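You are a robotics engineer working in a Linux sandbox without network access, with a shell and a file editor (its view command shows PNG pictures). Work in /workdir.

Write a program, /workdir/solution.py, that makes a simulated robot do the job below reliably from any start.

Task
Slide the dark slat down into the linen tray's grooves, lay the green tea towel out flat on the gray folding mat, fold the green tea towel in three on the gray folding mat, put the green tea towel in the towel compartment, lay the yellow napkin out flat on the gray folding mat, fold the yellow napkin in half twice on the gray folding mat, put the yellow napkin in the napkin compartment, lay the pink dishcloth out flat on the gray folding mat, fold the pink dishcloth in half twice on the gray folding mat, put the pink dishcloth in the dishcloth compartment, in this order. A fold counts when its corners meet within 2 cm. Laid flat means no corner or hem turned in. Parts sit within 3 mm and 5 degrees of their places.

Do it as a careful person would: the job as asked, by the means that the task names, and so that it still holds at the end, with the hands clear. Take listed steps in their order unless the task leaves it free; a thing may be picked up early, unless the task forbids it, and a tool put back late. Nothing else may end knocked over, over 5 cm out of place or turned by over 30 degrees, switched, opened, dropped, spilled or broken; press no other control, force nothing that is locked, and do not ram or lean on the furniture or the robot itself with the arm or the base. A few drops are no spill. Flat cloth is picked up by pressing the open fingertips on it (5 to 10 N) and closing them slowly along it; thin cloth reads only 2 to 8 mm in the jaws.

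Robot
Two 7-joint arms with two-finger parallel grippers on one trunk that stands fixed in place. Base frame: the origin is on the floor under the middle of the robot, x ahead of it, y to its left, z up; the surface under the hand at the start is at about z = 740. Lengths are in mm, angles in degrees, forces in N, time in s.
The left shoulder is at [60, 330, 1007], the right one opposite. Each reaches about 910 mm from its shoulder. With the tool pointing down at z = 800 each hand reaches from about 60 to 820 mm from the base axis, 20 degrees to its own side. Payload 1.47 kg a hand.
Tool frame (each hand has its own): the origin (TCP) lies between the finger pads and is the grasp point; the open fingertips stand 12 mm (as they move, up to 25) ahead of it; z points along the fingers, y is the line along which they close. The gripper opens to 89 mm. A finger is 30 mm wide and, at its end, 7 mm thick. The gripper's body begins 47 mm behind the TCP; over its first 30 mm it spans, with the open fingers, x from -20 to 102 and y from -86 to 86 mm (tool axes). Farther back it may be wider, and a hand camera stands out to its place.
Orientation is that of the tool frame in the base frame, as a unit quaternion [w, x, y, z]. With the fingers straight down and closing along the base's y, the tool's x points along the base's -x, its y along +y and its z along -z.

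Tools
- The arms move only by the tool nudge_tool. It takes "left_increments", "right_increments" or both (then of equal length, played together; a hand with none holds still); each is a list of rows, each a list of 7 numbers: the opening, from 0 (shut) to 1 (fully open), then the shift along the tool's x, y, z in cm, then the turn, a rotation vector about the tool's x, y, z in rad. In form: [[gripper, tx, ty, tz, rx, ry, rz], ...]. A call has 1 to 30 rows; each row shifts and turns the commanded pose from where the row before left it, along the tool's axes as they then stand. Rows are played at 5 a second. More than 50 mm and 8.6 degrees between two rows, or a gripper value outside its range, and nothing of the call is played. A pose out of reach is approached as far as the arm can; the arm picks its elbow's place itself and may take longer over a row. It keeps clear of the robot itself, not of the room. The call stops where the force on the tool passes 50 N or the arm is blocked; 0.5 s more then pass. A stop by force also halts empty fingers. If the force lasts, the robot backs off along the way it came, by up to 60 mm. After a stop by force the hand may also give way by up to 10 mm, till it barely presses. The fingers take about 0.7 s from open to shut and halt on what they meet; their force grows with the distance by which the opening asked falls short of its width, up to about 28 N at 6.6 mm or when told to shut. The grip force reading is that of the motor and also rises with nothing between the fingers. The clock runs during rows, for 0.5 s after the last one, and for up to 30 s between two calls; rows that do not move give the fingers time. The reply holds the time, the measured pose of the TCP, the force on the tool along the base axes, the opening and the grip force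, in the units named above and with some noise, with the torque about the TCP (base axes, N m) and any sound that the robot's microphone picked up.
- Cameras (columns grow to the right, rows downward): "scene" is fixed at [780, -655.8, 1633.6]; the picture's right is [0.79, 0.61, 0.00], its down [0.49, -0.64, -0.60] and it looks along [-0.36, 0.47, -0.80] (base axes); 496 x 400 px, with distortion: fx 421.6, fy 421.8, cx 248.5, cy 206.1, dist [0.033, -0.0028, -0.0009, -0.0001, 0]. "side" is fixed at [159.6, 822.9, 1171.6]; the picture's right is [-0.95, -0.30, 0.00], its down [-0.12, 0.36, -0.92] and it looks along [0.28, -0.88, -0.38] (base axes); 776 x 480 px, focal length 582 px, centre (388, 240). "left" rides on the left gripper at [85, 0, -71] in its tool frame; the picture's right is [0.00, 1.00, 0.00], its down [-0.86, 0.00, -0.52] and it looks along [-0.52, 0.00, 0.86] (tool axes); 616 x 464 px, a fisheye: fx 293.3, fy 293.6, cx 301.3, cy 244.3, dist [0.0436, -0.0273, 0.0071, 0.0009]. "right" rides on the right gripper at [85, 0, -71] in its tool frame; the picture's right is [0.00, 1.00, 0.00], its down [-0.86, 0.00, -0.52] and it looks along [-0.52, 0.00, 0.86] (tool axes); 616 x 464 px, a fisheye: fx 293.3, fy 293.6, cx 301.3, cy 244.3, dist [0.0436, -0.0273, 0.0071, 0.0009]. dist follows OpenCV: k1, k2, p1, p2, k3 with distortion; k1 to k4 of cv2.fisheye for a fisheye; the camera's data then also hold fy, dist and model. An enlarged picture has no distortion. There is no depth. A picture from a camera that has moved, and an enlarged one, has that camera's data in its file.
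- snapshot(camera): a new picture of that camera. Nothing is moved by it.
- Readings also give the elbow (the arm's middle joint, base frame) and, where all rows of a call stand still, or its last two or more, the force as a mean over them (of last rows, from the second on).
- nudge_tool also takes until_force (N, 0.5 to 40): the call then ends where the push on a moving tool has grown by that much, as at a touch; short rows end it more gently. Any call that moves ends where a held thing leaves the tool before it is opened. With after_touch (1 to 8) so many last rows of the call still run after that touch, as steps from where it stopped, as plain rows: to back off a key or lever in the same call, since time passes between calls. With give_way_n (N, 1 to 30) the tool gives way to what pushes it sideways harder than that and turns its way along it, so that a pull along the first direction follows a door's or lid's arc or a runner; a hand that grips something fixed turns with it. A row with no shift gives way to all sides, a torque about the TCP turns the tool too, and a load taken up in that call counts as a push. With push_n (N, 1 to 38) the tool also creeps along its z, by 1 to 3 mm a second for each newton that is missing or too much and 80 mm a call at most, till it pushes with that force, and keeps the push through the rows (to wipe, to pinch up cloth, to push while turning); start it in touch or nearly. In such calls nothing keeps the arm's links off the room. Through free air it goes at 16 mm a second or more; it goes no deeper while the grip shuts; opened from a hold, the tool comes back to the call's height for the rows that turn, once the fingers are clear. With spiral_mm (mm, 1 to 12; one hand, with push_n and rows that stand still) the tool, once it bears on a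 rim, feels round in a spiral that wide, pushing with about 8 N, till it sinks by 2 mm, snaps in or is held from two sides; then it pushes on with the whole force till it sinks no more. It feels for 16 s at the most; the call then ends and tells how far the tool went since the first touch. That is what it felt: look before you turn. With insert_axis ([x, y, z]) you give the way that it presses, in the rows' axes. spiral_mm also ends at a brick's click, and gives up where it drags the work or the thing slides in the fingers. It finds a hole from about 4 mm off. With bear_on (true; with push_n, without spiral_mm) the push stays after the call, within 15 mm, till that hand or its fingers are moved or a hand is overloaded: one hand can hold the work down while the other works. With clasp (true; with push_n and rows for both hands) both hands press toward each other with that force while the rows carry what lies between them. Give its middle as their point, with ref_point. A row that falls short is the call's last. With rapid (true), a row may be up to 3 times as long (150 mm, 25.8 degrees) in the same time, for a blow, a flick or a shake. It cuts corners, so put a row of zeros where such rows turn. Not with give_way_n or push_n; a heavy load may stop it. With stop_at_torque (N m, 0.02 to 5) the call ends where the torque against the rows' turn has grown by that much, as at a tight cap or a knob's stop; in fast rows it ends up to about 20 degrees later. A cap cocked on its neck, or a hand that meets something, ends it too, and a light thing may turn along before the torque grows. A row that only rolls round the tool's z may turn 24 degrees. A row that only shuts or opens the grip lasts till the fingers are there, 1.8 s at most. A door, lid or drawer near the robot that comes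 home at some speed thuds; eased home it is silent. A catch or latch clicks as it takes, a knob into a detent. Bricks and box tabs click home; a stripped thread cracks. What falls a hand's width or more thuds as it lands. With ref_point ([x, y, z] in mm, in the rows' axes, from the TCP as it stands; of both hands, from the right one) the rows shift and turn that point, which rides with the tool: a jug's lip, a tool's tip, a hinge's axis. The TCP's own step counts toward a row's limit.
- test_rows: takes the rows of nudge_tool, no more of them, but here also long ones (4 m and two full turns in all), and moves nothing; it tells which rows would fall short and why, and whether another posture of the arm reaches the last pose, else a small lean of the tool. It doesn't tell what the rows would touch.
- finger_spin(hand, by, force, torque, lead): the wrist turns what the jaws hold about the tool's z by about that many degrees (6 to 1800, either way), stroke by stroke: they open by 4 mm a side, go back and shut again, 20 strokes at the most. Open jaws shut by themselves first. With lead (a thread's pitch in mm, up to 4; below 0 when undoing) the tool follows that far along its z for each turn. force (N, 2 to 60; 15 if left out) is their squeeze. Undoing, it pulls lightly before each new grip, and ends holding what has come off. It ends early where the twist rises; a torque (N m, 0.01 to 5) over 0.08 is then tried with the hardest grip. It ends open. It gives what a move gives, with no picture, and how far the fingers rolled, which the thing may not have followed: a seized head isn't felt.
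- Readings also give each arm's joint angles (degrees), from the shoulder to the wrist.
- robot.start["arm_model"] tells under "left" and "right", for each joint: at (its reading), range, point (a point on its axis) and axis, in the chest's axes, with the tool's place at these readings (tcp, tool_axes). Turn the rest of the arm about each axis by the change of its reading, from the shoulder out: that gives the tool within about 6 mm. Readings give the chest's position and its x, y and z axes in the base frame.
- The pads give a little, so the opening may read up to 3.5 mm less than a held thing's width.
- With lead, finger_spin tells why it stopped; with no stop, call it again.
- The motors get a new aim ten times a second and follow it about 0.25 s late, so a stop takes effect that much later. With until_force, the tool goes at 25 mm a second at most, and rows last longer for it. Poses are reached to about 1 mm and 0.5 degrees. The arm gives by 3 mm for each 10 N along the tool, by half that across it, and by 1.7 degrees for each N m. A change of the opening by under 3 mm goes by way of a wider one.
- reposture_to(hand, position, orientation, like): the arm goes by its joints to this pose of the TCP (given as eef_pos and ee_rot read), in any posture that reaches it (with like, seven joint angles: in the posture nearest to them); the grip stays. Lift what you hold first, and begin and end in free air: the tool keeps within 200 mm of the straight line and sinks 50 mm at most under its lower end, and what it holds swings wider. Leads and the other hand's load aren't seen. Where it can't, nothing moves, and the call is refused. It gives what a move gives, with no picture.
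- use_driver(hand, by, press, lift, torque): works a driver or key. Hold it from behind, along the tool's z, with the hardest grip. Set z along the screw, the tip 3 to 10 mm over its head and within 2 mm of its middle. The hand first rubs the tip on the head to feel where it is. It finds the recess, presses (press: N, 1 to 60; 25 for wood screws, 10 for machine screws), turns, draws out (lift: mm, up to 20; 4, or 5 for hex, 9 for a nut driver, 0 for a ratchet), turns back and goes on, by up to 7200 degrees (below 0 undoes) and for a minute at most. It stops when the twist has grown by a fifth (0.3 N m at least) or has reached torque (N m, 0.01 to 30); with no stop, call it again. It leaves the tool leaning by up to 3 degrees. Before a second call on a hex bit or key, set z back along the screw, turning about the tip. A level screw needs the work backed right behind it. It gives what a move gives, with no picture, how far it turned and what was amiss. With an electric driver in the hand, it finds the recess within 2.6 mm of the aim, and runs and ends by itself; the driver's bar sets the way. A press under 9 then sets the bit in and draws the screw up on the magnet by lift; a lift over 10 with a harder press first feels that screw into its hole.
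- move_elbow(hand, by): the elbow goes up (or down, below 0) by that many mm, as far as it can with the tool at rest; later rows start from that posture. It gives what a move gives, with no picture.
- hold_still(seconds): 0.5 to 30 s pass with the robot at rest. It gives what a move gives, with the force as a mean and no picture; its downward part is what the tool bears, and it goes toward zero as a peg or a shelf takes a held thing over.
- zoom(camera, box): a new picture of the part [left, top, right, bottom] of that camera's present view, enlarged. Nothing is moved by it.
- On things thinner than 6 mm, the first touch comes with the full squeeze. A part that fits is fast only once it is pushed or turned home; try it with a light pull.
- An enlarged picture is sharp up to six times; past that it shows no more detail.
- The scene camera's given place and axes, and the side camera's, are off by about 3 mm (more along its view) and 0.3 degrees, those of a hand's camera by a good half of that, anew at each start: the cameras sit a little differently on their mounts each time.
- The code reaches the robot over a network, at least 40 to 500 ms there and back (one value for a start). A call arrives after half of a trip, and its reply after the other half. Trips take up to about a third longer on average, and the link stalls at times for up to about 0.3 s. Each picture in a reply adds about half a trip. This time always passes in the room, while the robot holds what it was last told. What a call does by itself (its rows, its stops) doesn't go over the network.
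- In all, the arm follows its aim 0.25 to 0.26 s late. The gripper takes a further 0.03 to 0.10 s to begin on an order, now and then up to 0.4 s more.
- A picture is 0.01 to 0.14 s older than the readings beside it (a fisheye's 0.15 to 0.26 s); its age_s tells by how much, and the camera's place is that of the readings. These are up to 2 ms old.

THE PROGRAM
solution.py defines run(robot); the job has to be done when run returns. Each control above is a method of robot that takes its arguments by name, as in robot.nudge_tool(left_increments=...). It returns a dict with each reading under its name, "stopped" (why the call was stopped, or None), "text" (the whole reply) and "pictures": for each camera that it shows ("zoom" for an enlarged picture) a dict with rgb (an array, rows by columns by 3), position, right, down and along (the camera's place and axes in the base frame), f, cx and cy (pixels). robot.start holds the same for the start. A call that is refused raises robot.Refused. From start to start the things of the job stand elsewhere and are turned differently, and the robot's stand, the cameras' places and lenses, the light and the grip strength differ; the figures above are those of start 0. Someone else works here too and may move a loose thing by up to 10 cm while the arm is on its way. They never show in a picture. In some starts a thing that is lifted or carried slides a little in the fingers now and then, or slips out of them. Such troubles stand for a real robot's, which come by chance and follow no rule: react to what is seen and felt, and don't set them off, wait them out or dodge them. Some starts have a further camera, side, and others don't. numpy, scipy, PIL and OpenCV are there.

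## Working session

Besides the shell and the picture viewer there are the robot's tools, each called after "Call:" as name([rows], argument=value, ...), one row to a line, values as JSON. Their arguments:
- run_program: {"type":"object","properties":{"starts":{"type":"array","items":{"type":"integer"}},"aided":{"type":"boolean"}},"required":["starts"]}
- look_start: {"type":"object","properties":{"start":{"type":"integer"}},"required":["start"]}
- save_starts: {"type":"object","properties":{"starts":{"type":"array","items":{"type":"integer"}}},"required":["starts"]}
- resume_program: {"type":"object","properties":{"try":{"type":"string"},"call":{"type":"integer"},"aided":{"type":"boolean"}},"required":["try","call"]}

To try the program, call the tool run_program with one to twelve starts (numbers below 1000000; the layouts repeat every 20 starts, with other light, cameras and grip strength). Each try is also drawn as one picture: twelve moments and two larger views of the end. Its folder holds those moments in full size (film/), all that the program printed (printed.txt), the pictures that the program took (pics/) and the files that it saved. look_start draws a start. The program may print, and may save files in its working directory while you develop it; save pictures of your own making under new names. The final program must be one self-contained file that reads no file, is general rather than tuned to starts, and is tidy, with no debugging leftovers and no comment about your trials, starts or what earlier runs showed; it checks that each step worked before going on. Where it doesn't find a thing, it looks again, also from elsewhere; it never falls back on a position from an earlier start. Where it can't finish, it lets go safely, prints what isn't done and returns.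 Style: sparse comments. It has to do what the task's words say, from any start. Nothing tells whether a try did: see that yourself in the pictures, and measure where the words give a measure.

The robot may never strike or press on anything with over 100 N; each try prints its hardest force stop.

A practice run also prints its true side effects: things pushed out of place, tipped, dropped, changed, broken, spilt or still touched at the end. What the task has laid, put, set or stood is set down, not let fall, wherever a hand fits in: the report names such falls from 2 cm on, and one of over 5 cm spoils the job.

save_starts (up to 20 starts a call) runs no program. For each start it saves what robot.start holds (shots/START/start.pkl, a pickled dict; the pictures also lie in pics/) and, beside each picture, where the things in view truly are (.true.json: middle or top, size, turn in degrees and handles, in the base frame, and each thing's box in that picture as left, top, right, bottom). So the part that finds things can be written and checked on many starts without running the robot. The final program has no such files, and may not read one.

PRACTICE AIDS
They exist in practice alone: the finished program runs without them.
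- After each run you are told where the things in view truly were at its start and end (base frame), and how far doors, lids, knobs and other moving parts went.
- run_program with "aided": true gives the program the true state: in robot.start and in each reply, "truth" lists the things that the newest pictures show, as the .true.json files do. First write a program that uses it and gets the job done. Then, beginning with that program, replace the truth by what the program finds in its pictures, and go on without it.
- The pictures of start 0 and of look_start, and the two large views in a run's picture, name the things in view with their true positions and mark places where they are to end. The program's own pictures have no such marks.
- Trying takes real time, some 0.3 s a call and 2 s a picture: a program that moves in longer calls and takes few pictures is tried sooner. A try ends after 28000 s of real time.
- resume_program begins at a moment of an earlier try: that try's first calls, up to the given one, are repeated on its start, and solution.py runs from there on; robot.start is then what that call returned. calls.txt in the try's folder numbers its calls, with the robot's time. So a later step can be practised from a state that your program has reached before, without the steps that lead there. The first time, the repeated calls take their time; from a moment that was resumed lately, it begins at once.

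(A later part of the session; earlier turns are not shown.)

```bash
cd /workdir; cat dev/p7_cloth.py
```

```text
class Stage(NamedTuple):
    """A step, and the size that it leaves, across and along the mat, with how far each may be under and over."""
    step: object
    deep: tuple
    wide: tuple
    smooth: bool = False  # whether the top must show no hem or kink far inside the outline


class Cloth:
    """One cloth's way from its heap over the mat into its compartment."""
    FLAP, SWEEP = 12.0, 10.0  # cloth left outside a pinch on a hem, and the inward sweep that turns it out
    PLEAT, HEM = 36.0, 15.0  # cloth gathered along a hem, and how far from the hem
    BITE = 48.0  # cloth gathered across a layered edge

    def __init__(self, bench, name):
        self.bench, self.rig, self.mat, self.name = bench, bench.rig, bench.mat, name
        self.fingers = Fingers(bench)
        self.length, self.width = CLOTHS[name]
        self.oblong = self.length > self.width
        self.middle = float(np.clip(self.mat.local([self.mat.xy[0], 0.0])[1], -90, 90))  # where both arms reach alike
        self.stages = self.stages_for(self.width, self.length)
        self.place = None  # where to look for it
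        self.let_go = None  # where the two hands last let go of it
        self.areas = []  # what it covered before each lay with two hands since it was last trailed
        self.lays = self.mends = 0  # lays since it was last flat, and those of them that left it nearly flat
        self.tried = []  # corners that were wiped since the last lay
        self.misses = [0] * 4  # how often each stage was turned down

    def stages_for(self, deep, wide):
        """Layers that miss each other make the outline larger than a true fold's; a pleat only makes it smaller."""
        if self.oblong:
            return [Stage(self.fold_in_three, (deep, -12, 17), (wide / 3, -14, 12)),
                    Stage(self.stow, (wide / 3, -17, 15), (deep, -22, 17))]
        half = (deep + wide) / 4
        return [Stage(self.halve, (2 * half, -9, 14), (half, -13, 9)),
                Stage(self.quarter, (half, -10, 12), (half, -14, 11), True),
                Stage(self.stow, (half, -15, 12), (half, -15, 12), True)]

    def put_away(self):
        """Works till the cloth lies folded in its compartment; every step is checked and redone if need be."""
        expected, setbacks = [0], 0
        for _ in range(90):
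            try:
                shape = self.look()
                done = next((n for n in expected if self.has_reached(shape, n)), None)
                log("STATE", self.name, done, round(self.rig.last["time_s"]))  # DEV
                if done == len(self.stages):
                    self.save("STOWED")  # DEV
                    return True
                if expected[0]: self.close_up(shape)  # DEV
                if self.rig.last["time_s"] > DEV_LIMIT: break  # DEV
                self.misses[expected[0]] += done != expected[0]
                expected = [0] if done is None else sorted({done + 1, done, 0}, reverse=True)
                if done is None:
                    self.flatten(shape)
                else:
                    if done == 0:
                        sides = self.sides(shape)
                        self.stages = self.stages_for(sides[:2].mean(), sides[2:].mean())
                    self.lays, self.mends, self.areas, self.tried, self.let_go = 0, 0, [], [], None
                    self.stages[done].step(shape)
                setbacks = 0
            except Setback as e:
                log("SETBACK", e); print(round(self.rig.last["time_s"]), self.name, str(e)[:70])  # DEV
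                self.put_down()
                setbacks += 1
                if setbacks == 6:
                    break
        return False

    def keep_stowed(self):
        """Looks whether the cloth is still in its compartment, and puts it away again if it is not."""
        box = self.bench.compartment(self.name)
        self.place = box.xy
        return box.covers(self.look().line, 8).all() or self.put_away()

    def look(self):
        bench, rig = self.bench, self.rig
        for attempt in range(4):
            if self.place is None:
                bench.overview(attempt)
                masks = [(plan.cloth_mask(self.name), plan) for plan in bench.plans]
                mask, plan = max(masks, key=lambda m: m[0].sum())
                if not mask.any():
                    continue
                self.place = plan.place(ndimage.center_of_mass(mask))
            hand = "left" if self.place[1] > 60 else "right"
            rig.travel({hand: bench.above(hand, self.place), OTHER[hand]: bench.parked(OTHER[hand])}, rest=1)
            view = bench.view(hand)
            for h in HANDS:
                rig.tidy_arm(h)
            plan = Plan(view, self.place + [30, 0], (460, 680), MAT_Z + 2)
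            mask = plan.cloth_mask(self.name)
            self.shot = plan, hand, view[0]  # DEV
            if not mask.any():
                self.place = None
                continue
            shape = Shape(plan, mask)
            log("LOOK", self.name, "area", shape.area, shape.whole, shape.quad.lengths.round(), "misfit %.1f" % shape.quad.misfit, shape.quad.gaps[:, 0].round(), shape.quad.centre.round(), "yaw %.0f" % wrap(bearing(shape.quad.sides[0]), 90))  # DEV
            if shape.whole and dist(shape.centre, self.place) < 190 or attempt > 1:
                bench.recheck_tray(view)
                return shape
            self.place = shape.centre
        raise Setback("the cloth is not in sight")

    def sides(self, shape):
        """The lengths of the outline's two sides across the mat and of its two sides along it."""
        c = shape.quad.facing(self.mat.yaw)
        return np.linalg.norm(c[[0, 1, 0, 2]] - c[[3, 2, 1, 3]], axis=1)

    def is_full(self, shape):
        excess = self.sides(shape) - np.repeat([self.width, self.length], 2)
        scale = np.clip(max(excess[:2].mean(), excess[2:].mean()), -3, 3)
        return excess.min() > scale - 9 and excess.max() < 15 and shape.area > 0.92 * self.length * self.width

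    def has_reached(self, shape, stage):
        """Whether the cloth lies as it should after so many steps; none is flat."""
        quad = shape.quad
        if not stage:
            allowed = 10 + max(self.mends - 5, 0) ** 2 / 2
            return self.is_full(shape) and max(quad.misfit, quad.ears.max()) < allowed \
                and self.mat.covers(quad.corners, 10).all()
        goal, slack = self.stages[stage - 1], min(self.misses[stage], 4)
        size, under, over = np.repeat([goal.deep, goal.wide], 2, axis=0).T
        excess = self.sides(shape) - size
        log("EXCESS", stage, excess.round(1), "seams", shape.seams(19), shape.seams(22), "slack", slack)  # DEV
        if stage == len(self.stages):
            placed = self.bench.compartment(self.name).covers(shape.line, 4).all()
        else:
            placed = self.mat.covers(quad.corners, 16).all()
        return placed and quad.misfit < 15 + slack and (under - slack < excess).all() and (excess < over + slack).all() \
            and not (goal.smooth and shape.seams(19 + slack) > 70)

    def put_down(self):
        """Lays on the mat whatever still hangs from a hand, and frees the hands."""
        rig = self.rig
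        self.let_go = None
        holding = [h for h in HANDS if rig.aim[h].w < 1 and rig.width(h) > 0.6 and rig.aim[h].z > RIM_Z + 15]
        try:
            if holding:
                return self.trail_from(max(holding, key=lambda h: rig.aim[h].x))
        except Setback:
            for h in holding:
                rig.move({h: rig.aim[h].but(xy=self.mat.xy, z=MAT_Z + 60)} if rig.width(h) > 0.6 else {h: rig.aim[h]})
        self.bench.withdraw()

    # Laying flat

    def flatten(self, shape):
        self.place = self.mat.xy
        share, ear, corner = shape.area / (self.length * self.width), *max(zip(shape.quad.ears, shape.quad.corners.tolist()))
        if self.is_full(shape) and 10 <= ear < 38 and all(dist(corner, before) > 60 for before in self.tried):
            self.tried.append(corner)
            return self.turn_out(shape, np.array(corner), ear)
        self.lays, self.mends = self.lays + 1, self.mends + (share > 0.88)
        stuck = len(self.areas) > 1 and share < min(1.05 * max(self.areas[-2:]), 0.8) \
            and self.areas[-1] < 1.05 * self.areas[-2]
        pair = None
        if not stuck and self.mat.covers(shape.centre, 20):
            pair = self.best_pair(shape, [*self.pair_options(shape, share), *self.side_options(shape, share)])
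        self.let_go, self.tried, self.areas = None, [], self.areas + [share] if pair else []
        self.lay_by_pair(*pair) if pair else self.drag(shape)

    def turn_out(self, shape, corner, ear):
        """Wipes a corner outward, in case its tip lies on top."""
        inward = heading(self.mat.yaw + 45 + 90 * math.floor((bearing(shape.centre - corner) - self.mat.yaw) / 90))
        reach = min(2 * ear + 22, 84)
        hold = easiest([Hold({hand: corner + inward * reach}, bearing(-inward)) for hand in HANDS], [])
        self.save("wipe %.0f" % ear, hold.spots.values())  # DEV
        (hand, grip), = hold.grips(0).items()
        self.fingers.wipe(hand, grip, -inward, reach)

    def finger_room(self, shape, pose):
        """How far the open fingers stay from everything but this cloth."""
        ridge = heading(pose.yaw)
        prints = np.array([pose.xy + ridge * a + perp(ridge) * b * (pose.w / 2 + 8)
                           for a in (-15, 0, 15) for b in (-1, 0, 1)])
        if self.bench.tray.covers(pose.xy):
            return 10.0 if any(box.covers(prints, -7).all() for box in self.bench.compartments()) else -50.0
        return min(shape.plan.sample(shape.room, prints).min(), 5 - self.bench.overlap(pose))

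    def drag(self, shape):
        """Picks the cloth up by its best corner and trails it onto the mat."""
        spots = [(0.25 + t.squareness, t.at + t.inward * (18 + self.FLAP), -t.inward) for t in shape.tips]
        for i in range(0, len(shape.line), 40):
            out = -perp(unit(shape.line[(i + 12) % len(shape.line)] - shape.line[i - 12]))
            spots.append((0.0, shape.line[i] - out * 28, out))
        options = []
        for (worth, spot, out), hand in itertools.product(spots, HANDS):
            hold = Hold({hand: spot}, bearing(out))
            strain = hold.suit([])
            if strain < math.inf and self.mat.local(spot)[0] > -155:
                crowded = max(8 - self.finger_room(shape, hold.grips(36)[hand]), 0)
                options.append((worth - strain / 100 - crowded / 8 + SIDE[hand] * (spot[1] - self.mat.xy[1]) / 2000, hold))
        if not options:
            raise Setback("the cloth is out of reach")
        hold = max(options, key=lambda option: option[0])[1]
        self.save("drag", hold.spots.values())  # DEV
        self.fingers.pinch(hold.grips(36))
        self.rig.go(hold.poses(hold.centre, MAT_Z + 0.6 * math.hypot(self.length, self.width), hold.way))
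        self.trail(hold)

    def trail_from(self, hand):
        """Lets go with the other hand and trails the cloth with this one."""
        rig, other = self.rig, OTHER[hand]
        rig.go({other: rig.aim[other].but(w=40, up=3)}, rest=2)
        rig.travel({other: self.bench.parked(other, 190).but(up=70)})
        hold = Hold({hand: rig.aim[hand].xy}, self.mat.yaw - 90 * SIDE[hand])
        hold.base[hand] = rig.aim[hand].yaw - hold.line
        self.trail(hold)

    def trail(self, hold):
        hand = hold.hands[0]
        way, hang = self.mat.yaw - 90 * SIDE[hand], math.hypot(self.length, self.width) - 30
        end = self.mat.xy + heading(way) * min(hang / 2 - 15, 205)
        start = end - heading(way) * (hang + (10 if self.oblong else 50))
        hold.steer(start, end, way)
        self.place = self.mat.xy
        self.rig.travel({OTHER[hand]: self.bench.parked(OTHER[hand], 150)})
        self.lay(hold, self.entry(hold, start, way, hang), end, way)
        self.fingers.smooth_open({hand: heading(way)}, 44)

    def spot_at(self, tip, toward):
        """Where and along which bearing to pinch a tip whose hem should run that way."""
        k = int(np.argmax(np.dot(tip.edges, toward)))
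        edge = tip.edges[k]
        if tip.squareness > 0.3 and edge @ toward > 0.85:
            return tip.at + edge * (self.PLEAT / 2 + self.FLAP) + perp(edge) * (1 - 2 * k) * self.HEM, bearing(edge)
        return tip.at + unit(tip.inward + 0.5 * toward) * (24 + self.FLAP), bearing(toward)

    def held_before(self, spots):
        return self.let_go is not None and all(np.linalg.norm(self.let_go - s, axis=1).min() < 55 for s in spots)

    def pair_options(self, shape, share):
        """Pairs of pinches: worth, spots, bearings to close along and, if they seem to span a hem, its outer side."""
        diagonal = math.hypot(self.length, self.width)
        for a, b in itertools.permutations(shape.tips, 2):
            chord, span = unit(b.at - a.at), dist(a.at, b.at)
            spots, along = zip(self.spot_at(a, chord), self.spot_at(b, -chord))
            again = self.held_before(spots)
            k, short = int(np.argmax(np.dot(a.edges, chord))), 1 - span / self.length
            skew = wrap(bearing(a.edges[k]) - bearing(chord))
            fit = math.exp(-(short / (0.2 if short > 0 else 0.09)) ** 2 - (skew / 24) ** 2)
            mate = b.squareness * (np.dot(b.edges, -chord).max() > 0.85)
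            out, worth = perp(chord) * (2 * k - 1), a.squareness * fit * (1.4 + 0.8 * mate) * (0.25 if again else 1)
            if self.oblong and worth > 0.2 and share < 0.8:
                worth *= np.clip(0.35 + 3.5 * shape.weave(a.at, b.at, -out), 0.3, 1.3)
            yield worth, spots, along, bearing(out)
            if span > 0.68 * diagonal and not again:
                # Off the diagonal, so that a square's other two corners do not come to lie on each other.
                k = int(np.argmax(a.runs))
                aside = 0 if self.oblong or a.squareness < 0.3 else min(a.runs[k] - 10, 75)
                if aside > 35:
                    spots = a.at + a.edges[k] * aside + perp(a.edges[k]) * (1 - 2 * k) * 20, spots[1]
                yield 0.2 + 0.35 * span / diagonal + 0.1 * a.squareness + aside / 1000, spots, along, None

    def side_options(self, shape, share):
        """Pairs of pinches at the ends of the long sides of a cloth that is nearly flat."""
        for corner, side, gaps in zip(shape.quad.corners, shape.quad.sides, shape.quad.gaps):
            along, inward = unit(side), perp(unit(side))
            hem = (shape.line[np.abs((shape.line - corner) @ inward - self.HEM) < 8] - corner) @ along
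            if share > 0.78 and len(hem) and abs(np.ptp(hem) - self.length + 15) < 35 and np.median(gaps) < 6:
                inset = self.PLEAT / 2 + self.FLAP
                spots = [corner + inward * self.HEM + along * end for end in (hem.min() + inset, hem.max() - inset)]
                worth = (1.1 - min(gaps.max(), 40) / 150) * (0.4 if self.held_before(spots) else 1)
                yield worth, spots, [bearing(along)] * 2, bearing(-inward)

    def best_pair(self, shape, options):
        best, choice = 0.25, None
        for worth, spots, along, out in sorted(options, key=lambda option: -option[0])[:8]:
            if worth < best or self.mat.local(spots)[:, 0].min() < -150 or dist(*spots) < 145:
                continue
            for hold in Hold.pairs(spots, out or 0.0, along):
                hold = hold if out is not None else Hold(hold.spots, hold.line - 90, dict(zip(HANDS, [hold.line] * 2)))
                way = self.mat.yaw + 90 + hold.flip
                value = worth - hold.suit([(centre, way) for centre in self.course(hold, way, out is not None)]) / 200
                if value > best and min(self.finger_room(shape, p) for p in hold.grips(self.PLEAT).values()) > -12:
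                    best, choice = value, (hold, way, out is not None)
        if choice: self.save("%.1f %d %s" % (best, choice[1], "hem" if choice[2] else "diag"), choice[0].spots.values())  # DEV
        return choice

    def course(self, hold, way, hem):
        """Where the held line starts and ends when the cloth is laid across the mat."""
        half, front = MAT_SIZE[0] / 2, self.width / 2 - self.HEM if hem else 85
        x, y = 4 if self.oblong else -3, np.clip(MAT_SIZE[1] / 2 - hold.gap / 2 - 55, 0, 60)
        if abs(wrap(way - self.mat.yaw)) < 90:
            return self.mat.at(-half - 40, y)[:2], self.mat.at(x + front, y)[:2]
        return self.mat.at(half + 39, y)[:2], self.mat.at(x - front, y)[:2]

    def stretch(self, hold, centre, z, way, limit):
        """Moves the hands apart till the cloth between them is taut; one that will not open is pulled harder."""
        pull = 7 if self.lays > 8 and not self.mends else 2.5
        taut = self.rig.move(hold.poses(centre, z, way, gap=max(limit, hold.gap + 20)), step=6, until_force=pull)
        hold.gap = dist(self.rig.aim["left"].xy, self.rig.aim["right"].xy) - 3
        log("STRETCH", round(hold.gap), pull, bool(taut), self.rig.width("left"), self.rig.width("right"))  # DEV
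        self.fingers.check(HANDS)

    def lay_by_pair(self, hold, way, hem):
        """Lifts the cloth by two points, stretches it and draws it across the mat."""
        rig, grips = self.rig, hold.grips(self.PLEAT)
        roomy = hold.gap > 168 + 22 * abs(heading(hold.line)[0])
        self.fingers.pinch(grips, pushes={h: hold.inward(h, p) for h, p in grips.items()} if roomy else None)
        hold.gap = dist(rig.aim["left"].xy, rig.aim["right"].xy) - 4
        z, centre = MAT_Z + self.width, self.mat.at(-6, np.clip(self.mat.local(hold.centre)[1], 0, 60))[:2]
        rig.go(track(hold.poses(hold.centre, MAT_Z + 70, hold.way), hold.poses(centre, z, way)))
        self.fingers.check(HANDS)
        self.stretch(hold, centre, z, way, math.hypot(self.length, self.width) - 60)
        if hold.gap > self.length - 2 * self.FLAP - 36:
            hem, way, hold.flip = False, self.mat.yaw, -90
        start, end = self.course(hold, way, hem)
        ahead, hang = heading(way), self.width - 25
        at = lambda centre, height, **how: hold.poses(centre, MAT_Z + height, way, **how)
        if ahead @ self.mat.axes[:2, 0] > 0:
            entry = at(start, hang + 25, lean=-25 * ahead), at(start, hang - 35, lean=-25 * ahead)
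        else:
            entry = at(start, hang + 60), at(start + ahead * 15, hang - 10)
        self.lay(hold, entry, end, way, self.SWEEP)
        self.let_go = np.array([rig.aim[h].xy for h in HANDS])
        self.spread(hold, 1 + 2 * self.SWEEP / (self.PLEAT + 6))

    def spread(self, hold, stroke=1.0, layers=1):
        """Lets go of a hem with both hands, wiping it outward."""
        self.fingers.smooth_open({h: -stroke * hold.inward(h, self.rig.aim[h]) for h in HANDS}, self.PLEAT + 6, layers)

    def entry(self, hold, start, way, hang):
        """Two stages that bring the low end of hanging cloth down on the mat, trailing."""
        return (hold.poses(start, MAT_Z + hang + 22, way),
                hold.poses(start + heading(way) * min(70, hang / 2), MAT_Z + hang - min(30, hang / 6), way))

    def lay(self, hold, entry, end, way, sweep=0.0):
        """Draws hanging cloth down onto the mat, its low end first; a last sweep inward turns the corners out."""
        self.rig.go(entry[0], rest=1)
        self.fingers.check(hold.hands)
        low = lambda height, gap: {h: p.but(up=sag(p))
                                   for h, p in hold.poses(end, MAT_Z + height, way, gap, level=True).items()}
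        last = [low(9 + sweep, None), low(5, hold.gap - 2 * sweep)] if sweep else [low(7, None)]
        self.rig.go(track(entry[1], hold.poses(end - heading(way) * 35, MAT_Z + 30 + sweep, way), *last),
                    step=[35, 40, 20, 7])

    # Folding and stowing

    def take_crease(self, shape, way, share, ridge, goals):
        """Pinches both ends of the line that lies that share of the cloth from its back; the front stays put."""
        c = shape.quad.facing(way)
        a, b = c[3] + (c[0] - c[3]) * share, c[2] + (c[1] - c[2]) * share
        along = unit(b - a)
        self.save("crease", [a, b])  # DEV
        hold = easiest(Hold.pairs([a + along * 20, b - along * 20], bearing(-perp(along))), goals)
        self.fingers.pinch(hold.grips(ridge, -1.5), pushes={h: heading(hold.way) for h in HANDS}, force=10)
        hold.centre = hold.centre + heading(hold.way) * ridge / 2
        return hold

    def drop_crease(self, way, layers):
        self.let_go = np.array([self.rig.aim[h].xy for h in HANDS])
        self.place = self.let_go.mean(0) - heading(way) * 45
        self.fingers.tip_over(HANDS, way, layers)

    def fold_in_three(self, shape):
        """Carries the line a third from the back to the front edge; the cloth falls into three layers."""
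        way, ridge = self.mat.yaw + 90, 44.0
        c = shape.quad.facing(way)
        front, rise = (c[0] + c[1]) / 2, self.sides(shape)[2:].mean() / 3 - ridge / 2
        hold = self.take_crease(shape, way, 1 / 3, ridge, [(front, way)])
        at = lambda on, up: hold.poses(hold.centre + heading(hold.way) * on, MAT_Z + up, hold.way)
        self.rig.go(track(at(18, 55), at(rise - 22, rise), at(rise + 8, rise + 2)), rest=1)
        self.fingers.check(HANDS)
        self.rig.go(track(at(1.5 * rise, 0.8 * rise), at(1.83 * rise, 0.4 * rise), at(2 * rise - 1, 8)), step=25, rest=1)
        self.drop_crease(hold.way, 3)

    def halve(self, shape):
        """Lifts the cloth by its middle line, so that the halves hang together, and lays it down again."""
        way, ridge = self.mat.yaw + 90, 56.0
        hang = (self.length - ridge) / 2
        end = self.mat.at(7, self.middle + 8)[:2] + heading(way) * (hang - self.length / 4)
        start = end - heading(way) * (hang + 60)
        hold = self.take_crease(shape, self.mat.yaw, 0.5, ridge, [(start, way), (end, way)])
        at = lambda back, height, lean: hold.poses(end - heading(way) * back, MAT_Z + height, way, lean=-lean * heading(way))
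        self.rig.go(hold.poses(hold.centre - heading(hold.way) * ridge / 2, MAT_Z + self.length / 2 + 10, hold.way))
        entry = self.entry(hold, start, way, hang)
        self.rig.go(entry[0], rest=1)
        self.fingers.check(HANDS)
        self.rig.go(track(entry[1], at(35, 28, 20), at(0, 9, 30)), step=[35, 40, 15], rest=1)
        self.drop_crease(way, 2)

    def take_edge(self, shape, hand, layers, goal):
        """Shoves the near edge into a ridge, which catches every layer; gives the hold and the length that is left."""
        edge, out, length = shape.edge(self.mat.yaw + 180, 16)
        room = min(self.mat.room(edge + perp(out) * aside, out) for aside in (15, -15))
        opening = self.BITE + float(np.clip(room - 9, -8, 5))
        hold = easiest([Hold({hand: edge - out * (self.BITE - opening / 2)}, bearing(out))], [goal])
        self.save("edge %.0f" % room, hold.spots.values())  # DEV
        self.fingers.pinch(hold.grips(opening, 2.0 + layers), layers, {hand: -out})
        hold.centre = edge - out * self.BITE
        return hold, length - self.BITE

    def peel(self, hold, hang, top):
        """Two stages that lift a held edge back over the cloth till it hangs."""
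        over = hold.centre - heading(hold.way) * (0.75 * hang - self.BITE / 2)
        return hold.poses(over, MAT_Z + 0.8 * hang + 20, hold.way), hold.poses(over, top, hold.way)

    def quarter(self, shape):
        """Folds the strip's near end over to its far end; the upper half, which stowing draws back, is left long."""
        c = shape.quad.facing(self.mat.yaw)
        far, back = (c[0] + c[1]) / 2, bearing(perp(c[1] - c[0]))
        hold, _ = self.take_edge(shape, "right", 2, (far, back))
        pull = heading(back) * max(self.bench.overlap(Pose(*far, MAT_Z, back + 90)) + 12, 0)
        start, end = hold.centre + pull, far + pull + heading(back) * (self.BITE - 6)
        arc = [hold.poses(start + (end - start) * (1 - math.cos(t * math.pi)) / 2,
                          MAT_Z + 9 + 4 * t + 0.45 * dist(start, end) * math.sin(t * math.pi),
                          hold.way + t * wrap(back - hold.way), level=True) for t in np.linspace(0, 1, 9)]
        self.rig.go(track(*arc), step=25, rest=1)
        self.fingers.check(hold.hands)
        self.place = end
        self.fingers.tip_over(hold.hands, back + 180, 4, 44)
        self.iron(self.look())

    def iron(self, shape):
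        """Wipes the hem that the fingers have kinked down onto the far edge."""
        c = shape.quad.facing(self.mat.yaw)
        way = -perp(unit(c[1] - c[0]))
        self.close_up(shape); self.save("iron")  # DEV
        for share in (0.83, 0.17):
            spot = c[0] + (c[1] - c[0]) * share - way * 64
            if self.mat.covers(spot):
                hold = easiest([Hold({"right": spot}, bearing(way))], [])
                self.fingers.wipe("right", hold.grips(0, -1.5)["right"], way, 68, 4)

    def stow(self, shape):
        """Takes the folded cloth by its near edge and draws it over the rim into its compartment."""
        box = self.bench.compartment(self.name)
        hand = "left" if box.xy[1] > 60 else "right"
        if self.oblong:
            way, wall, layers, lean = box.yaw + 90, box.size[1] / 2, 3, 35
        else:
            way, wall, layers, lean = box.yaw, box.size[0] / 2, 4, 22
        hold, hang = self.take_edge(shape, hand, layers, (box.xy, way))
        ahead, top = heading(way), RIM_Z + hang + 25
        at = lambda along, z, lean=0.0: hold.poses(box.xy + ahead * along, z, way, lean=lean * ahead)
        start, end = -wall - WALL - 8, (hang - self.BITE) / 2 + 6
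        self.rig.go(track(*self.peel(hold, hang, top), at(start, top)), rest=1)
        self.fingers.check(hold.hands)
        self.place = box.xy
        self.rig.go(track(at(start, top - 48), at(start + 0.65 * hang, RIM_Z + 0.6 * hang - 10),
                          at(end - 30, RIM_Z + 14, lean / 2), at(end, TRAY_FLOOR + 12, lean)), step=25, rest=1)
        self.fingers.roll_out([hand], way, 26, 12)

    def save(self, text, spots=()):  # DEV
        plan = self.shot[0]; im = np.clip(plan.rgb, 0, 255).astype(np.uint8)[:, :, ::-1].copy()  # DEV
        for q in spots: cv2.circle(im, tuple(int(v) for v in plan.cell(q)[::-1]), 7, (0, 0, 255), 2)  # DEV
        cv2.putText(im, "%d %s" % (len(SAVED), text), (5, 50), 0, 1.4, (255, 0, 0), 3)  # DEV
        cv2.imwrite("top%02d.jpg" % len(SAVED), im); log("SAVE", len(SAVED), text); SAVED.append(text)  # DEV
        if text == "STOWED": self.close_up(None)  # DEV

    def close_up(self, shape):  # DEV
        if shape is not None and shape.area > 0.65 * self.length * self.width: return  # DEV
        at = self.place if shape is None else shape.centre; u, v = project(self.shot[2], [*at, 745]); r = 125 if self.oblong or shape is not None and shape.area > 0.35 * self.length * self.width else 70  # DEV
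        z = self.rig.robot.zoom(camera=self.shot[1], box=[int(max(u - r, 0)), int(max(v - r, 0)), int(min(u + r, 615)), int(min(v + r, 463))])["pictures"]["zoom"]  # DEV
        cv2.imwrite("near%02d_%s.jpg" % (len(SAVED), "end" if shape is None else "fold"), z["rgb"][:, :, ::-1])  # DEV
```

```bash
cd /workdir; cat dev/p6_fingers.py dev/p8_run.py; cat dev/st.sh
```

```text
class Fingers:
    """Ways to take hold of cloth on the bench and to let go of it."""

    def __init__(self, bench):
        self.bench, self.rig = bench, bench.rig

    def lowered(self, pose, cloth):
        return pose.but(z=self.bench.floor(pose.xy) + tip_lead(pose.w) + sag(pose) + cloth)

    def press(self, low, force, hover=True):
        """Sets the fingertips down; gives the poses at which they press with that force."""
        rig = self.rig
        if hover:
            for h in set(HANDS) - set(low):
                if dist(rig.aim[h][:3], self.bench.parked(h)[:3]) > 130:
                    rig.travel({h: self.bench.parked(h)})
            rig.travel({h: p.but(up=90) for h, p in low.items()})
        rig.go({h: [p.but(up=12), p.but(up=-0.5)] for h, p in low.items()}, step=[45, 6], rest=2)
        return self.feel(low, force)

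    def feel(self, hands, force):
        rig = self.rig
        for _ in range(4):
            light = [h for h in hands if rig.force(h)[2] < 2]
            if not light:
                break
            rig.go({h: rig.aim[h].but(up=-2 * (h in light)) for h in hands}, rest=2)
        log("PRESS", [(h, round(rig.force(h)[2], 1)) for h in hands])  # DEV
        return {h: rig.aim[h].but(up=0.3 * (rig.force(h)[2] - force)) for h in hands}

    def pinch(self, grips, layers=1, pushes=None, force=9):
        """Gathers the cloth into a ridge; with `pushes`, one finger stays put and the other shoves the cloth to it."""
        rig = self.rig
        steps = max(4, math.ceil(max(p.w for p in grips.values()) / 10))
        low = {h: self.lowered(p, (layers + 1) / 2) for h, p in self.bench.off_tray(grips).items()}

        def closing(h, p, k):
            shut, last = min(k / steps, 1), k > steps
            shift = pushes[h] * (p.w / 2 * shut + 1.2 * last) if pushes else heading(p.yaw) * 1.5 * (k % 2)
            return p.but(xy=p.xy + shift, w=p.w * (1 - (k - 1) / steps),
                         up=tip_lead(p.w * (1 - shut)) - tip_lead(p.w) + 0.8 * last)

        for attempt in range(2):
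            down = self.press(low, force, hover=not attempt)
            paths = {h: [closing(h, p, k) for k in range(1, steps + 2)] for h, p in down.items()}
            why = rig.move({h: [*path, path[-1], path[-1].but(up=8)] for h, path in paths.items()}, rest=2)
            if why and "left the tool" not in why:
                raise Setback(why)
            log("PINCH", [(h, rig.width(h)) for h in low])  # DEV
            low = {h: p.but(w=p.w + 10, xy=p.xy + (pushes[h] * 12 if pushes else 0))
                   for h, p in low.items() if rig.width(h) < 0.7}
            if not low:
                return
            low = self.bench.off_tray(low)
            rig.go({h: [rig.aim[h].but(up=12), p.but(up=12)] for h, p in low.items()}, rest=1)
        raise Setback("the fingers closed on nothing")

    def check(self, hands):
        if min(self.rig.width(h) for h in hands) < 0.6:
            raise Setback("the cloth slipped out")

    def smooth_open(self, strokes, opening, layers=1):
        """Presses the ridge down and opens; with a stroke of length 1, one finger stays put and the other wipes."""
        rig = self.rig
        rig.go({h: rig.aim[h] if rig.force(h)[2] > 2.5 else self.lowered(rig.aim[h], layers - 1) for h in strokes},
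               step=5, rest=2)
        paths, steps = {}, max(5, math.ceil(opening / 10))
        for h, p in self.feel(strokes, 6).items():
            spare = p.z - self.lowered(p, 0).z
            path = [self.lowered(p.but(xy=p.xy + strokes[h] * w / 2, w=w), spare)
                    for w in np.linspace(0, opening, steps + 1)]
            end = path[-1].but(xy=path[-1].xy + strokes[h] * 1.5)
            paths[h] = [q.but(w=before.w) for before, q in zip(path, path[1:])] + [end, end.but(up=15), end.but(up=80)]
        rig.go(paths)

    def trimmed(self, hand):
        """The commanded pose, shifted by what the arm falls short of it."""
        aim = self.rig.aim[hand]
        return aim.but(**dict(zip("xyz", 2 * np.array(aim[:3]) - self.rig.measured(hand)[:3])))

    def tip_over(self, hands, way, layers, stroke=36):
        """Opens just above the cloth and moves on, so that the ridge falls that way and becomes the crease."""
        strokes = (2, 0, 12), (8, 0, 24), (20, 0, 24), (36, 2, 24), (stroke + 1, 2, 24), (stroke + 3, 20, 24), (stroke, 80, 24)
        paths = {}
        for h in hands:
            p, short = self.rig.aim[h], min(self.trimmed(h).z - self.rig.aim[h].z, 4)
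            paths[h] = [self.lowered(p.but(xy=p.xy + heading(way) * on, w=w), 3 + 1.5 * layers + up + 0.7 * short)
                        for on, up, w in strokes]
        self.rig.go(paths)

    def roll_out(self, hands, way, opening, stroke):
        """Opens the leaning fingers and sweeps the lower one under the ridge, which rolls out to the edge."""
        ahead, opened = heading(way), {}
        for h in hands:
            p = self.rig.aim[h]
            level, rise = heading(p.lean @ ahead) * opening / 2
            opened[h] = p.but(xy=p.xy + ahead * level, up=rise, w=opening)
        self.rig.go(opened, least=2, rest=1)
        self.rig.go({h: [p.but(xy=p.xy + ahead * stroke, up=up) for up in (1, 70)] for h, p in opened.items()}, step=[10, 35])

    def wipe(self, hand, grip, way, length, layers=1):
        """Holds the cloth down with one finger while the other wipes along it."""
        length -= max(self.bench.overlap(grip.but(xy=grip.xy + way * length / 2, w=length)) - 4, 0) * 1.4
        self.rig.travel({OTHER[hand]: self.bench.parked(OTHER[hand]), hand: grip.but(up=90)})
        self.rig.go({hand: grip.but(up=12)})
        self.smooth_open({hand: way}, max(length, 10), layers)


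NAMES = {"green": "green tea towel", "yellow": "yellow napkin", "pink": "pink dishcloth"}
SAVED, VAR, DEV_LIMIT = [], {}, 2500  # DEV


def run(robot):
    rig = Rig(robot)
    bench = Bench(rig)
    jobs = [("sliding the slat into the grooves", Slat(bench).install)]
    jobs += [("folding and putting away the " + NAMES[name], lambda name=name: Cloth(bench, name).put_away())
             for name in CLOTHS]
    jobs += [("the last look at the tray", lambda: all(Cloth(bench, name).keep_stowed() for name in [*CLOTHS][:-1]))]
    try:
        bench.survey()
        while jobs and jobs[0][1]():
            print(round(rig.last["time_s"]), "done", jobs[0][0][-12:])  # DEV
            jobs.pop(0)
    except (Setback, robot.Refused) as e:
        print("Stopped:", e)
    rig.move({h: [p.but(w=max(p.w, 40), up=2), p.but(w=max(p.w, 40), z=max(p.z, 900)), bench.parked(h).but(w=FULL_OPEN)]
              for h, p in rig.aim.items()})
    for what, _ in jobs:
        print("Not done:", what)
cd /workdir; for d in runs/$1_start*; do echo -n "${d##*start}: "; grep -h -E '^(STATE|SETBACK)' $d/log.txt | awk '$1=="SETBACK"{printf "! "; next} {if($2!=c){printf "[%s] ",substr($2,1,1); c=$2}; if($3=="None")printf "."; else printf " %s@%s ", $3, $4; t=$4} END{print " end", t}'; done
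```

```bash
cd /workdir; cat dev/p2_see.py
```

```text
def project(picture, points):
    """Pixels of a hand camera's fisheye picture at which these points show."""
    d = np.asarray(points, float) - picture["position"]
    x, y, z = d @ picture["right"], d @ picture["down"], d @ picture["along"]
    r = np.hypot(x, y) + 1e-9
    t = np.arctan2(r, z)
    scale = t * (1 + sum(k * np.minimum(t, 1.3) ** (2 * i + 2) for i, k in enumerate(picture["dist"]))) / r
    return np.stack([picture["f"] * x * scale + picture["cx"], picture["fy"] * y * scale + picture["cy"]], -1)


def clear_part(picture, width):
    """The pixels of a hand camera that neither the gripper nor the lens's rim hides."""
    rows, cols = picture["rgb"].shape[:2]
    v, u = np.mgrid[:rows, :cols]
    u, v = np.abs(u - picture["cx"]), v - picture["cy"]
    gap = 1.25 * width
    finger = (v > 22 + 0.2 * width) & (u > gap - 12 - 0.3 * np.clip(v - 40, 0, 60)) & (u < gap + 45 + 0.9 * (v - 22))
    return (~finger & (v < 150) & (np.hypot(u, v) < 318)).astype(np.uint8)


class Plan:
    """A picture laid out on a level plane, rows along x and columns along y."""

    def __init__(self, view, centre, size, z, res=1.0):
        picture, clear, white = view
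        self.origin, self.res, self.z = np.subtract(centre[:2], np.divide(size, 2)), res, z
        self.eye = np.array(picture["position"], float)
        rows, cols = (math.ceil(side / res / 4) for side in size)
        coarse = np.moveaxis(np.mgrid[:rows, :cols], 0, -1) * 4 + 1.5
        points = np.dstack([self.place(coarse), np.full((rows, cols), z)])
        uv = cv2.resize(project(picture, points).astype(np.float32), (cols * 4, rows * 4))
        self.rgb = cv2.remap(picture["rgb"], uv, None, cv2.INTER_CUBIC).astype(np.float32) / white
        self.seen = cv2.remap(clear, uv, None, cv2.INTER_NEAREST) > 0
        level = np.log(cv2.GaussianBlur(self.rgb, (0, 0), 0.8) + 4)
        self.red, self.blue = level[..., 0] - level[..., 1], level[..., 2] - level[..., 1]
        self.light = np.exp(level[..., 1]) - 4

    def place(self, cells):
        return self.origin + np.asarray(cells, float) * self.res

    def cell(self, points):
        return (np.asarray(points, float) - self.origin) / self.res

    def sample(self, layer, points):
        cells = np.moveaxis(self.cell(points), -1, 0)
        return ndimage.map_coordinates(np.asarray(layer, np.float32), cells, order=1)

    def grid(self):
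        return self.place(np.moveaxis(np.mgrid[:self.seen.shape[0], :self.seen.shape[1]], 0, -1))

    def colour(self, name):
        """Pixels surely of that colour, and pixels that may be."""
        r, b = self.red, self.blue
        if name == "green":
            sure, maybe = (r < -0.15) & (b < -0.15), r + 0.45 * b < -0.085
            maybe &= r < 0.035
        elif name == "yellow":
            sure, maybe = (b < -0.75) & (r < -0.36 * b), (b < -0.38) & (r < -0.42 * b)
        else:
            sure, maybe = (r > 0.25) & (b > -0.15), (r + 0.5 * b > 0.09) & (b > -0.2)
        return sure & self.seen & (self.light > 12), maybe & self.seen

    def likeness(self, name):
        """From -1 to 1, how much each cell looks like that thing; 0 where it may be hidden."""
        r, b = self.red, self.blue
        dark_wood = np.minimum(r + 0.55 * b - 0.105, -0.08 - b) / 0.04
        cloth = np.any([self.colour(c)[0] for c in CLOTHS], axis=0)
        if name == "slat":
            level, hidden = dark_wood, (self.light < 22) & (np.hypot(r, b) < 0.2)
        elif name == "tray":
            level, hidden = np.minimum(r - 0.17, -0.33 - b) / 0.08, cloth | (dark_wood > 0.6)
        else:
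            level, hidden = np.minimum(b + 0.055, 0.1 - np.abs(r)) / 0.04, cloth
        return np.clip(level, -1, 1) * (self.seen & ~hidden)

    def patches(self, name, least):
        """The places of the cells of each patch of at least that area that looks like the thing."""
        mask = cv2.GaussianBlur(self.likeness(name).astype(np.float32), (0, 0), 1.2 / self.res) > 0.15
        labels, count = ndimage.label(mask)
        sizes = np.bincount(labels.ravel())[1:] * self.res ** 2
        return [self.place(np.argwhere(labels == i + 1)) for i in np.argsort(-sizes) if sizes[i] >= least]

    def shadow(self, points):
        """Where points in space show on the plane."""
        d = np.asarray(points, float) - self.eye
        return self.eye[:2] + d[..., :2] * (self.z - self.eye[2]) / np.minimum(d[..., 2:], -5.0)

    def cloth_mask(self, name):
        sure, maybe = self.colour(name)
        disc = lambda mm: cv2.getStructuringElement(cv2.MORPH_ELLIPSE, (int(mm / self.res) | 1,) * 2)
        sure = cv2.morphologyEx(sure.astype(np.uint8), cv2.MORPH_OPEN, disc(3))
        mask = ((maybe & (cv2.dilate(sure, disc(33)) > 0)) | (sure > 0)).astype(np.uint8)
        mask = cv2.morphologyEx(cv2.morphologyEx(mask, cv2.MORPH_CLOSE, disc(5)), cv2.MORPH_OPEN, disc(3))
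        labels, count = ndimage.label(mask)
        if not count:
            return mask > 0
        weight = ndimage.sum(sure, labels, range(1, count + 1))
        return ndimage.binary_fill_holes(labels == 1 + np.argmax(weight)) & (weight.max() * self.res ** 2 > 300)


class Tip(NamedTuple):
    """A point of a cloth's outline, with the directions and straight lengths of its two edges."""
    at: np.ndarray
    angle: float
    inward: np.ndarray
    edges: tuple
    runs: tuple
    index: int

    @property
    def squareness(self):
        """From 0 to 1, how much it looks like a free corner of the cloth."""
        return math.exp(-((self.angle - 90) / 22) ** 2) * min(1, min(self.runs) / 50)


class Shape:
    """A cloth's outline as seen from above, a point every millimetre."""

    def __init__(self, plan, mask):
        self.plan, self.mask = plan, mask
        self.area = mask.sum() * plan.res ** 2
        self.centre = plan.place(ndimage.center_of_mass(mask))
        self.whole = bool(plan.seen[ndimage.binary_dilation(mask, iterations=3)].all()
                          and not (mask[[0, -1]].any() or mask[:, [0, -1]].any()))
        line = max(cv2.findContours(mask.astype(np.uint8), cv2.RETR_EXTERNAL, cv2.CHAIN_APPROX_NONE)[0], key=len)
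        line = ndimage.gaussian_filter1d(plan.place(line[:, 0, ::-1]), 1.5, axis=0, mode="wrap")
        if cv2.contourArea(line.astype(np.float32), True) < 0:
            line = line[::-1]
        line = np.vstack([line, line[:1]])
        along = np.r_[0, np.cumsum(np.linalg.norm(np.diff(line, axis=0), axis=1))]
        self.line = np.stack([np.interp(np.arange(int(along[-1])), along, line[:, i]) for i in (0, 1)], 1)
        self.tips, self.quad = self.find_tips(), Quad(self.line)
        other = ((plan.red > 0.16) | (plan.red < -0.1)) & plan.seen & ~ndimage.binary_dilation(mask, iterations=4)
        self.room = ndimage.distance_transform_edt(~ndimage.binary_opening(other, iterations=2)) * plan.res
        level = cv2.GaussianBlur(np.log(plan.light + 4), (0, 0), 1.0)
        self.slope = np.gradient(level) * ndimage.binary_erosion(mask, iterations=5)

    def weave(self, a, b, inward):
        """Up to 1, how well the pattern follows the line from a to b, on its inner side and in its worse half."""
        points = np.linspace(a, b, 120)[:, None] + np.arange(10, 50, 2)[:, None] * inward
        slope = self.plan.sample(self.slope[0], points) + 1j * self.plan.sample(self.slope[1], points)
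        turned = (np.abs(slope) * np.exp(4j * (np.angle(slope) - math.radians(bearing(b - a))))).reshape(2, -1)
        return float((turned.real.sum(1) / (np.abs(turned).sum(1) + 1e-9)).min())

    def seams(self, depth):
        """The area of thin dark lines, such as hems and kinks cast, that lie that deep inside the outline."""
        level = np.log(cv2.GaussianBlur(self.plan.rgb[..., 0], (0, 0), 0.6) + 4)
        dark = cv2.morphologyEx(level, cv2.MORPH_BLACKHAT, cv2.getStructuringElement(cv2.MORPH_ELLIPSE, (7, 7))) > 0.1
        return (dark & (ndimage.distance_transform_edt(self.mask) * self.plan.res > depth)).sum() * self.plan.res ** 2

    def edge(self, way, aside):
        """The outermost reach of the middle of the side that faces that way, its direction and the length behind it."""
        c = self.quad.facing(way)
        out, middle = -perp(unit(c[1] - c[0])), (c[0] + c[1]) / 2
        near = self.line[np.abs((self.line - middle) @ perp(out)) < aside]
        return middle + out * ((near - middle) @ out).max(), out, (dist(c[0], c[3]) + dist(c[1], c[2])) / 2

    def span(self, first, last):
        way = 1 if last >= first else -1
        return self.line[np.arange(first, last + way, way) % len(self.line)]

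    def run(self, index, way):
        """How far the outline goes on nearly straight."""
        for length in range(20, len(self.line) // 2, 5):
            part = self.span(index + 3 * way, index + length * way)
            if np.abs((part - part[0]) @ perp(unit(part[-1] - part[0]))).max() > 2.5 + 0.035 * length:
                break
        return length - 5

    def find_tips(self):
        ahead, back = np.roll(self.line, -16, 0) - self.line, np.roll(self.line, 16, 0) - self.line
        cross = ahead[:, 0] * back[:, 1] - ahead[:, 1] * back[:, 0]
        angle = np.degrees(np.arctan2(cross, (ahead * back).sum(1))) % 360
        tips = []
        for i in np.flatnonzero((angle == ndimage.minimum_filter1d(angle, 31, mode="wrap")) & (angle < 150)):
            runs = self.run(i, 1), self.run(i, -1)
            lines = []
            for way, length in zip((1, -1), runs):
                part = self.span(i + 4 * way, i + min(length, 45) * way)
                axis = np.linalg.svd(part - part.mean(0))[2][0]
                lines.append((part.mean(0), axis * np.sign(axis @ (part[-1] - part[0]))))
            (p, a), (q, b) = lines
            at = p + a * ((q - p) @ perp(b)) / (a @ perp(b) + 1e-9)
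            at = self.line[i] + unit(at - self.line[i]) * min(dist(at, self.line[i]), 4.0)
            opening = (bearing(b) - bearing(a)) % 360
            tips.append(Tip(at, opening, heading(bearing(a) + opening / 2), (a, b), runs, int(i)))
        return tips


def white_of(picture):
    """The camera's colour cast, from the mat: the bluest of the large gray areas in view."""
    rgb = cv2.blur(picture["rgb"], (5, 5))[:280:3, 100:-100:3].reshape(-1, 3).astype(float) + 4
    tint = np.log(rgb[:, [0, 2]] / rgb[:, [1]])
    tint = tint[(np.linalg.norm(tint, axis=1) < 0.28) & (rgb[:, 1] > 40) & (rgb[:, 1] < 135)]
    if len(tint) < 200:
        return np.ones(3, np.float32)
    centre = np.median(tint[np.argsort(tint[:, 0] - 2 * tint[:, 1])[:max(200, len(tint) // 4)]], axis=0)
    for _ in range(3):
        centre = np.median(tint[np.linalg.norm(tint - centre, axis=1) < 0.04], axis=0)
    return np.exp([centre[0], 0.0, centre[1]]).astype(np.float32)


class Quad:
    """The four straight sides that fit an outline best, corners counter-clockwise."""

    def __init__(self, line):
        self.corners = cv2.boxPoints(cv2.minAreaRect(line.astype(np.float32))).astype(float)
        if cv2.contourArea(self.corners.astype(np.float32), True) < 0:
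            self.corners = self.corners[::-1]
        for band in (30, 14, 8):
            sides = []
            for a, b in zip(self.corners, np.roll(self.corners, -1, 0)):
                along, across = (line - a) @ unit(b - a) / dist(a, b), (line - a) @ perp(unit(b - a))
                part = line[(along > 0.08) & (along < 0.92) & (np.abs(across) < band)]
                part = part if len(part) > 20 else np.array([a, b])
                sides.append((part.mean(0), np.linalg.svd(part - part.mean(0), full_matrices=False)[2][0]))
            self.corners = np.array([p + a * ((q - p) @ perp(b)) / (a @ perp(b) + 1e-9)
                                     for (p, a), (q, b) in zip(np.roll(np.array(sides), 1, 0), sides)])
        self.centre = self.corners.mean(0)
        self.sides = np.roll(self.corners, -1, 0) - self.corners
        self.lengths = np.linalg.norm(self.sides, axis=1)
        rim = np.linspace(self.corners, self.corners + self.sides, 40, axis=1)
        self.gaps = np.linalg.norm(rim[:, :, None] - line[::2], axis=3).min(2)  # from along each side to the outline
        self.ears = self.gaps[:, 0].copy()  # how much each corner lacks, going by its gap or its blunt tip
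        for k in range(4):
            inward = unit(unit(self.sides[k]) - unit(self.sides[k - 1]))
            depth = line @ inward
            self.ears[k] = max(self.ears[k], np.ptp(line[depth < depth.min() + 4] @ perp(inward)) / 2 - 0.5)
        self.misfit = float(self.gaps.max())

    def facing(self, way):
        """Corners (front right, front left, back left, back right) seen along that bearing."""
        first = int(np.argmax(self.sides @ heading(way + 90) / self.lengths))
        return np.roll(self.corners, -first, 0)


CORNERS = np.array(list(itertools.product((-0.5, 0.5), repeat=3)))
EDGES = np.array([(i, i | bit) for i in range(8) for bit in (1, 2, 4) if not i & bit])


class Box(NamedTuple):
    """A block in space; the columns of `axes` are its own x, y and z."""
    centre: np.ndarray
    axes: np.ndarray
    size: tuple

    @classmethod
    def level(cls, xy, foot, yaw, size):
        return cls(np.array([*xy, foot + size[2] / 2]), Rotation.from_euler("z", yaw, degrees=True).as_matrix(), size)

    @property
    def xy(self):
        return self.centre[:2]

    @property
    def yaw(self):
        return bearing(self.axes[:, 0])

    def at(self, x=0.0, y=0.0, z=0.0):
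        return self.centre + self.axes @ [x, y, z]

    def local(self, xy):
        return (np.asarray(xy, float) - self.xy) @ self.axes[:2, :2]

    def covers(self, xy, margin=0.0):
        return (np.abs(self.local(xy)) < np.array(self.size[:2]) / 2 + margin).all(-1)

    def room(self, xy, way):
        """How far it is from a place on the block to its edge, going that way."""
        local, way = self.local(xy), way @ self.axes[:2, :2]
        k = int(np.argmax(np.abs(way)))
        return self.size[k] / 2 - local[k] * np.sign(way[k])

    def corners(self):
        return self.centre + (CORNERS * self.size) @ self.axes.T

    def moved(self, step):
        """Shifted (mm) and turned (degrees) along and about its own axes."""
        turn = cv2.Rodrigues(np.radians(np.asarray(step[3:], float)))[0]
        return Box(self.at(*step[:3]), self.axes @ turn, self.size)

    def summed(self, plan, sums):
        """The sum of a layer over the block's silhouette, from the layer's running sums along its rows."""
        a, b = plan.cell(plan.shadow(self.corners()))[EDGES.T]
        first, last = min(a[:, 0].min(), b[:, 0].min()), max(a[:, 0].max(), b[:, 0].max())
        rows = first + (last - first) * np.linspace(0.004, 0.996, 125)
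        t = (rows[:, None] - a[:, 0]) / (b[:, 0] - a[:, 0] + 1e-9)
        cols, on = a[:, 1] + t * (b[:, 1] - a[:, 1]) + 0.5, (t >= 0) & (t <= 1)
        ends = np.r_[np.where(on, cols, 1e6).min(1), np.where(on, cols, -1e6).max(1)]
        value = ndimage.map_coordinates(sums, [np.r_[rows, rows] + 1, ends], order=1, mode="nearest")
        return (value[125:] - value[:125]).mean() * (last - first) * plan.res ** 2

    def fitted(self, plans, name, spread, rounds=2):
        """The nearby pose whose silhouettes match best, and how well, from 0 to 1; `spread` frees the six moves."""
        running = lambda layer: np.cumsum(np.pad(layer, 1), axis=1, dtype=np.float32)
        layers = [p.likeness(name) for p in plans]
        sums, free, box = [running(layer) for layer in layers], np.diag(spread)[np.flatnonzero(spread)], self
        score = lambda b, tables=sums: sum(b.summed(p, t) for p, t in zip(plans, tables))
        for k in range(rounds):
            simplex = np.vstack([np.zeros(len(free)), np.eye(len(free))]) * (-0.4) ** k
            best = optimize.minimize(lambda x: -score(box.moved(x @ free)), simplex[0], method="Nelder-Mead",
                                     bounds=[(-6, 6)] * len(free),
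                                     options=dict(initial_simplex=simplex, xatol=0.01, fatol=0.5, maxfev=400))
            box = box.moved(best.x @ free)
        wider = box._replace(size=tuple(s + 10 for s in box.size))
        alike, seen = [running(layer > 0) for layer in layers], [running(layer != 0) for layer in layers]
        inside = score(box, alike)
        return box, inside / max(score(wider, alike) + score(box, seen) - inside, 0.3 * box.size[0] * box.size[1])
```

```bash
cd /workdir; bash dev/st.sh 045 | cut -c1-900
```

```text
53: [g] ................! ........ 0@777 ..............! .. 0@1276 .................! .... 0@1909 ......... 0@2186 ........... end 2510
54: [g] .... 0@174  1@196  2@226 [y] ...! ... 0@399 .... 0@533  1@557 ...... 0@761 .... 0@884 ....... 0@1092 .! ...... 0@1306 ..... 0@1455 ... 0@1554  1@1576 ...... 0@1785 ...! .... 0@1995  1@2017  2@2054 ..... 0@2214  1@2234 .......! .. end 2502
55: [g] ........ 0@259  1@281  2@308 [y] .... 0@426  1@447 ....! . 0@625 ...... 0@799  1@820  2@854 ...! ... 0@1034  1@1058  2@1096 ....! ....... 0@1420  1@1445  2@1489  3@1514 [p] ..... 0@1650  1@1671 ............! .... 0@2095  1@2116 ........... 0@2410  1@2432 ... end 2519
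56: [g] .... 0@170  1@192 ........... 0@501  1@519 ...........! ...................! ....................! ..................... end 2243
57: [g] .! ! ! ! ! !  end 61
58: [g] ..................... 0@663 ................ 0@1126 ..! ..... 0@1325 .......... 0@1614  1@1634  2@1666 [y] ... 0@1763  1@1787  2@1836 ....... 0@2055  1@2079  2@2128 ...... 0@2338 !  1@2376  2@2422 ... end 2512
59: [g] .... 0@172  1@193 ................... 0@638 ..................................................! .............. end 2337
60: [g] ..... 0@181  1@202  2@227 [y] ................ 0@569  1@587 ...... 0@764 . 0@810  1@828 ...... 0@1001 . 0@1046  1@1064  2@1101 ... 0@1202 . 0@1245  1@1263 .... 0@1384  1@1403  2@1442  3@1465 [p] ....! .......! ..... 0@1769 !  1@1806 .......! . 0@2030 ... 0@2120  1@2139  2@2176 ...... 0@2343  1@2363  2@2399  3@2426  end 2426
61: [g] ....... 0@274 ............ 0@613 .... 0@733 ..................! ..... 0@1340  1@1362 .....................! ...! ............... end 2435
62: [g] .... 0@196  1@216  2@244 [y] .... 0@356 ................! ..... 0@898  1@919 .......! ........ 0@1352  1@1378 .....! ...... 0@1720 .... 0@1854  1@1874  2@1910 ....... 0@2104  1@2128  2@2168 .............. end 2505
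63: [g] ........! .... 0@345  1@367  2@394 [y] ..... 0@532 ......... 0@770  1@795 .... 0@926  1@948 ....... 0@1150 ..! .... 0@1312  1@1331  2@1367 ............! .! ............... 0@2037  1@2060  2@2097  3@2122 [p] ..... 0@2250  1@2270  2@2306 .... 0@2416  1@2436  2@2473 . end 2502
64: [g] .... 0@218  1@237 ...! ... 0@422 .................! . 0@864  1@885 ..... 0@1043 ....... 0@1224  1@1244  2@1271 [y] ... 0@1357  1@1379  2@1417 ... 0@1520 ........ 0@1763  1@1783  2@1820 ........ 0@2052 .......! . 0@2269  1@2293  2@2335 ...... end 2502
```

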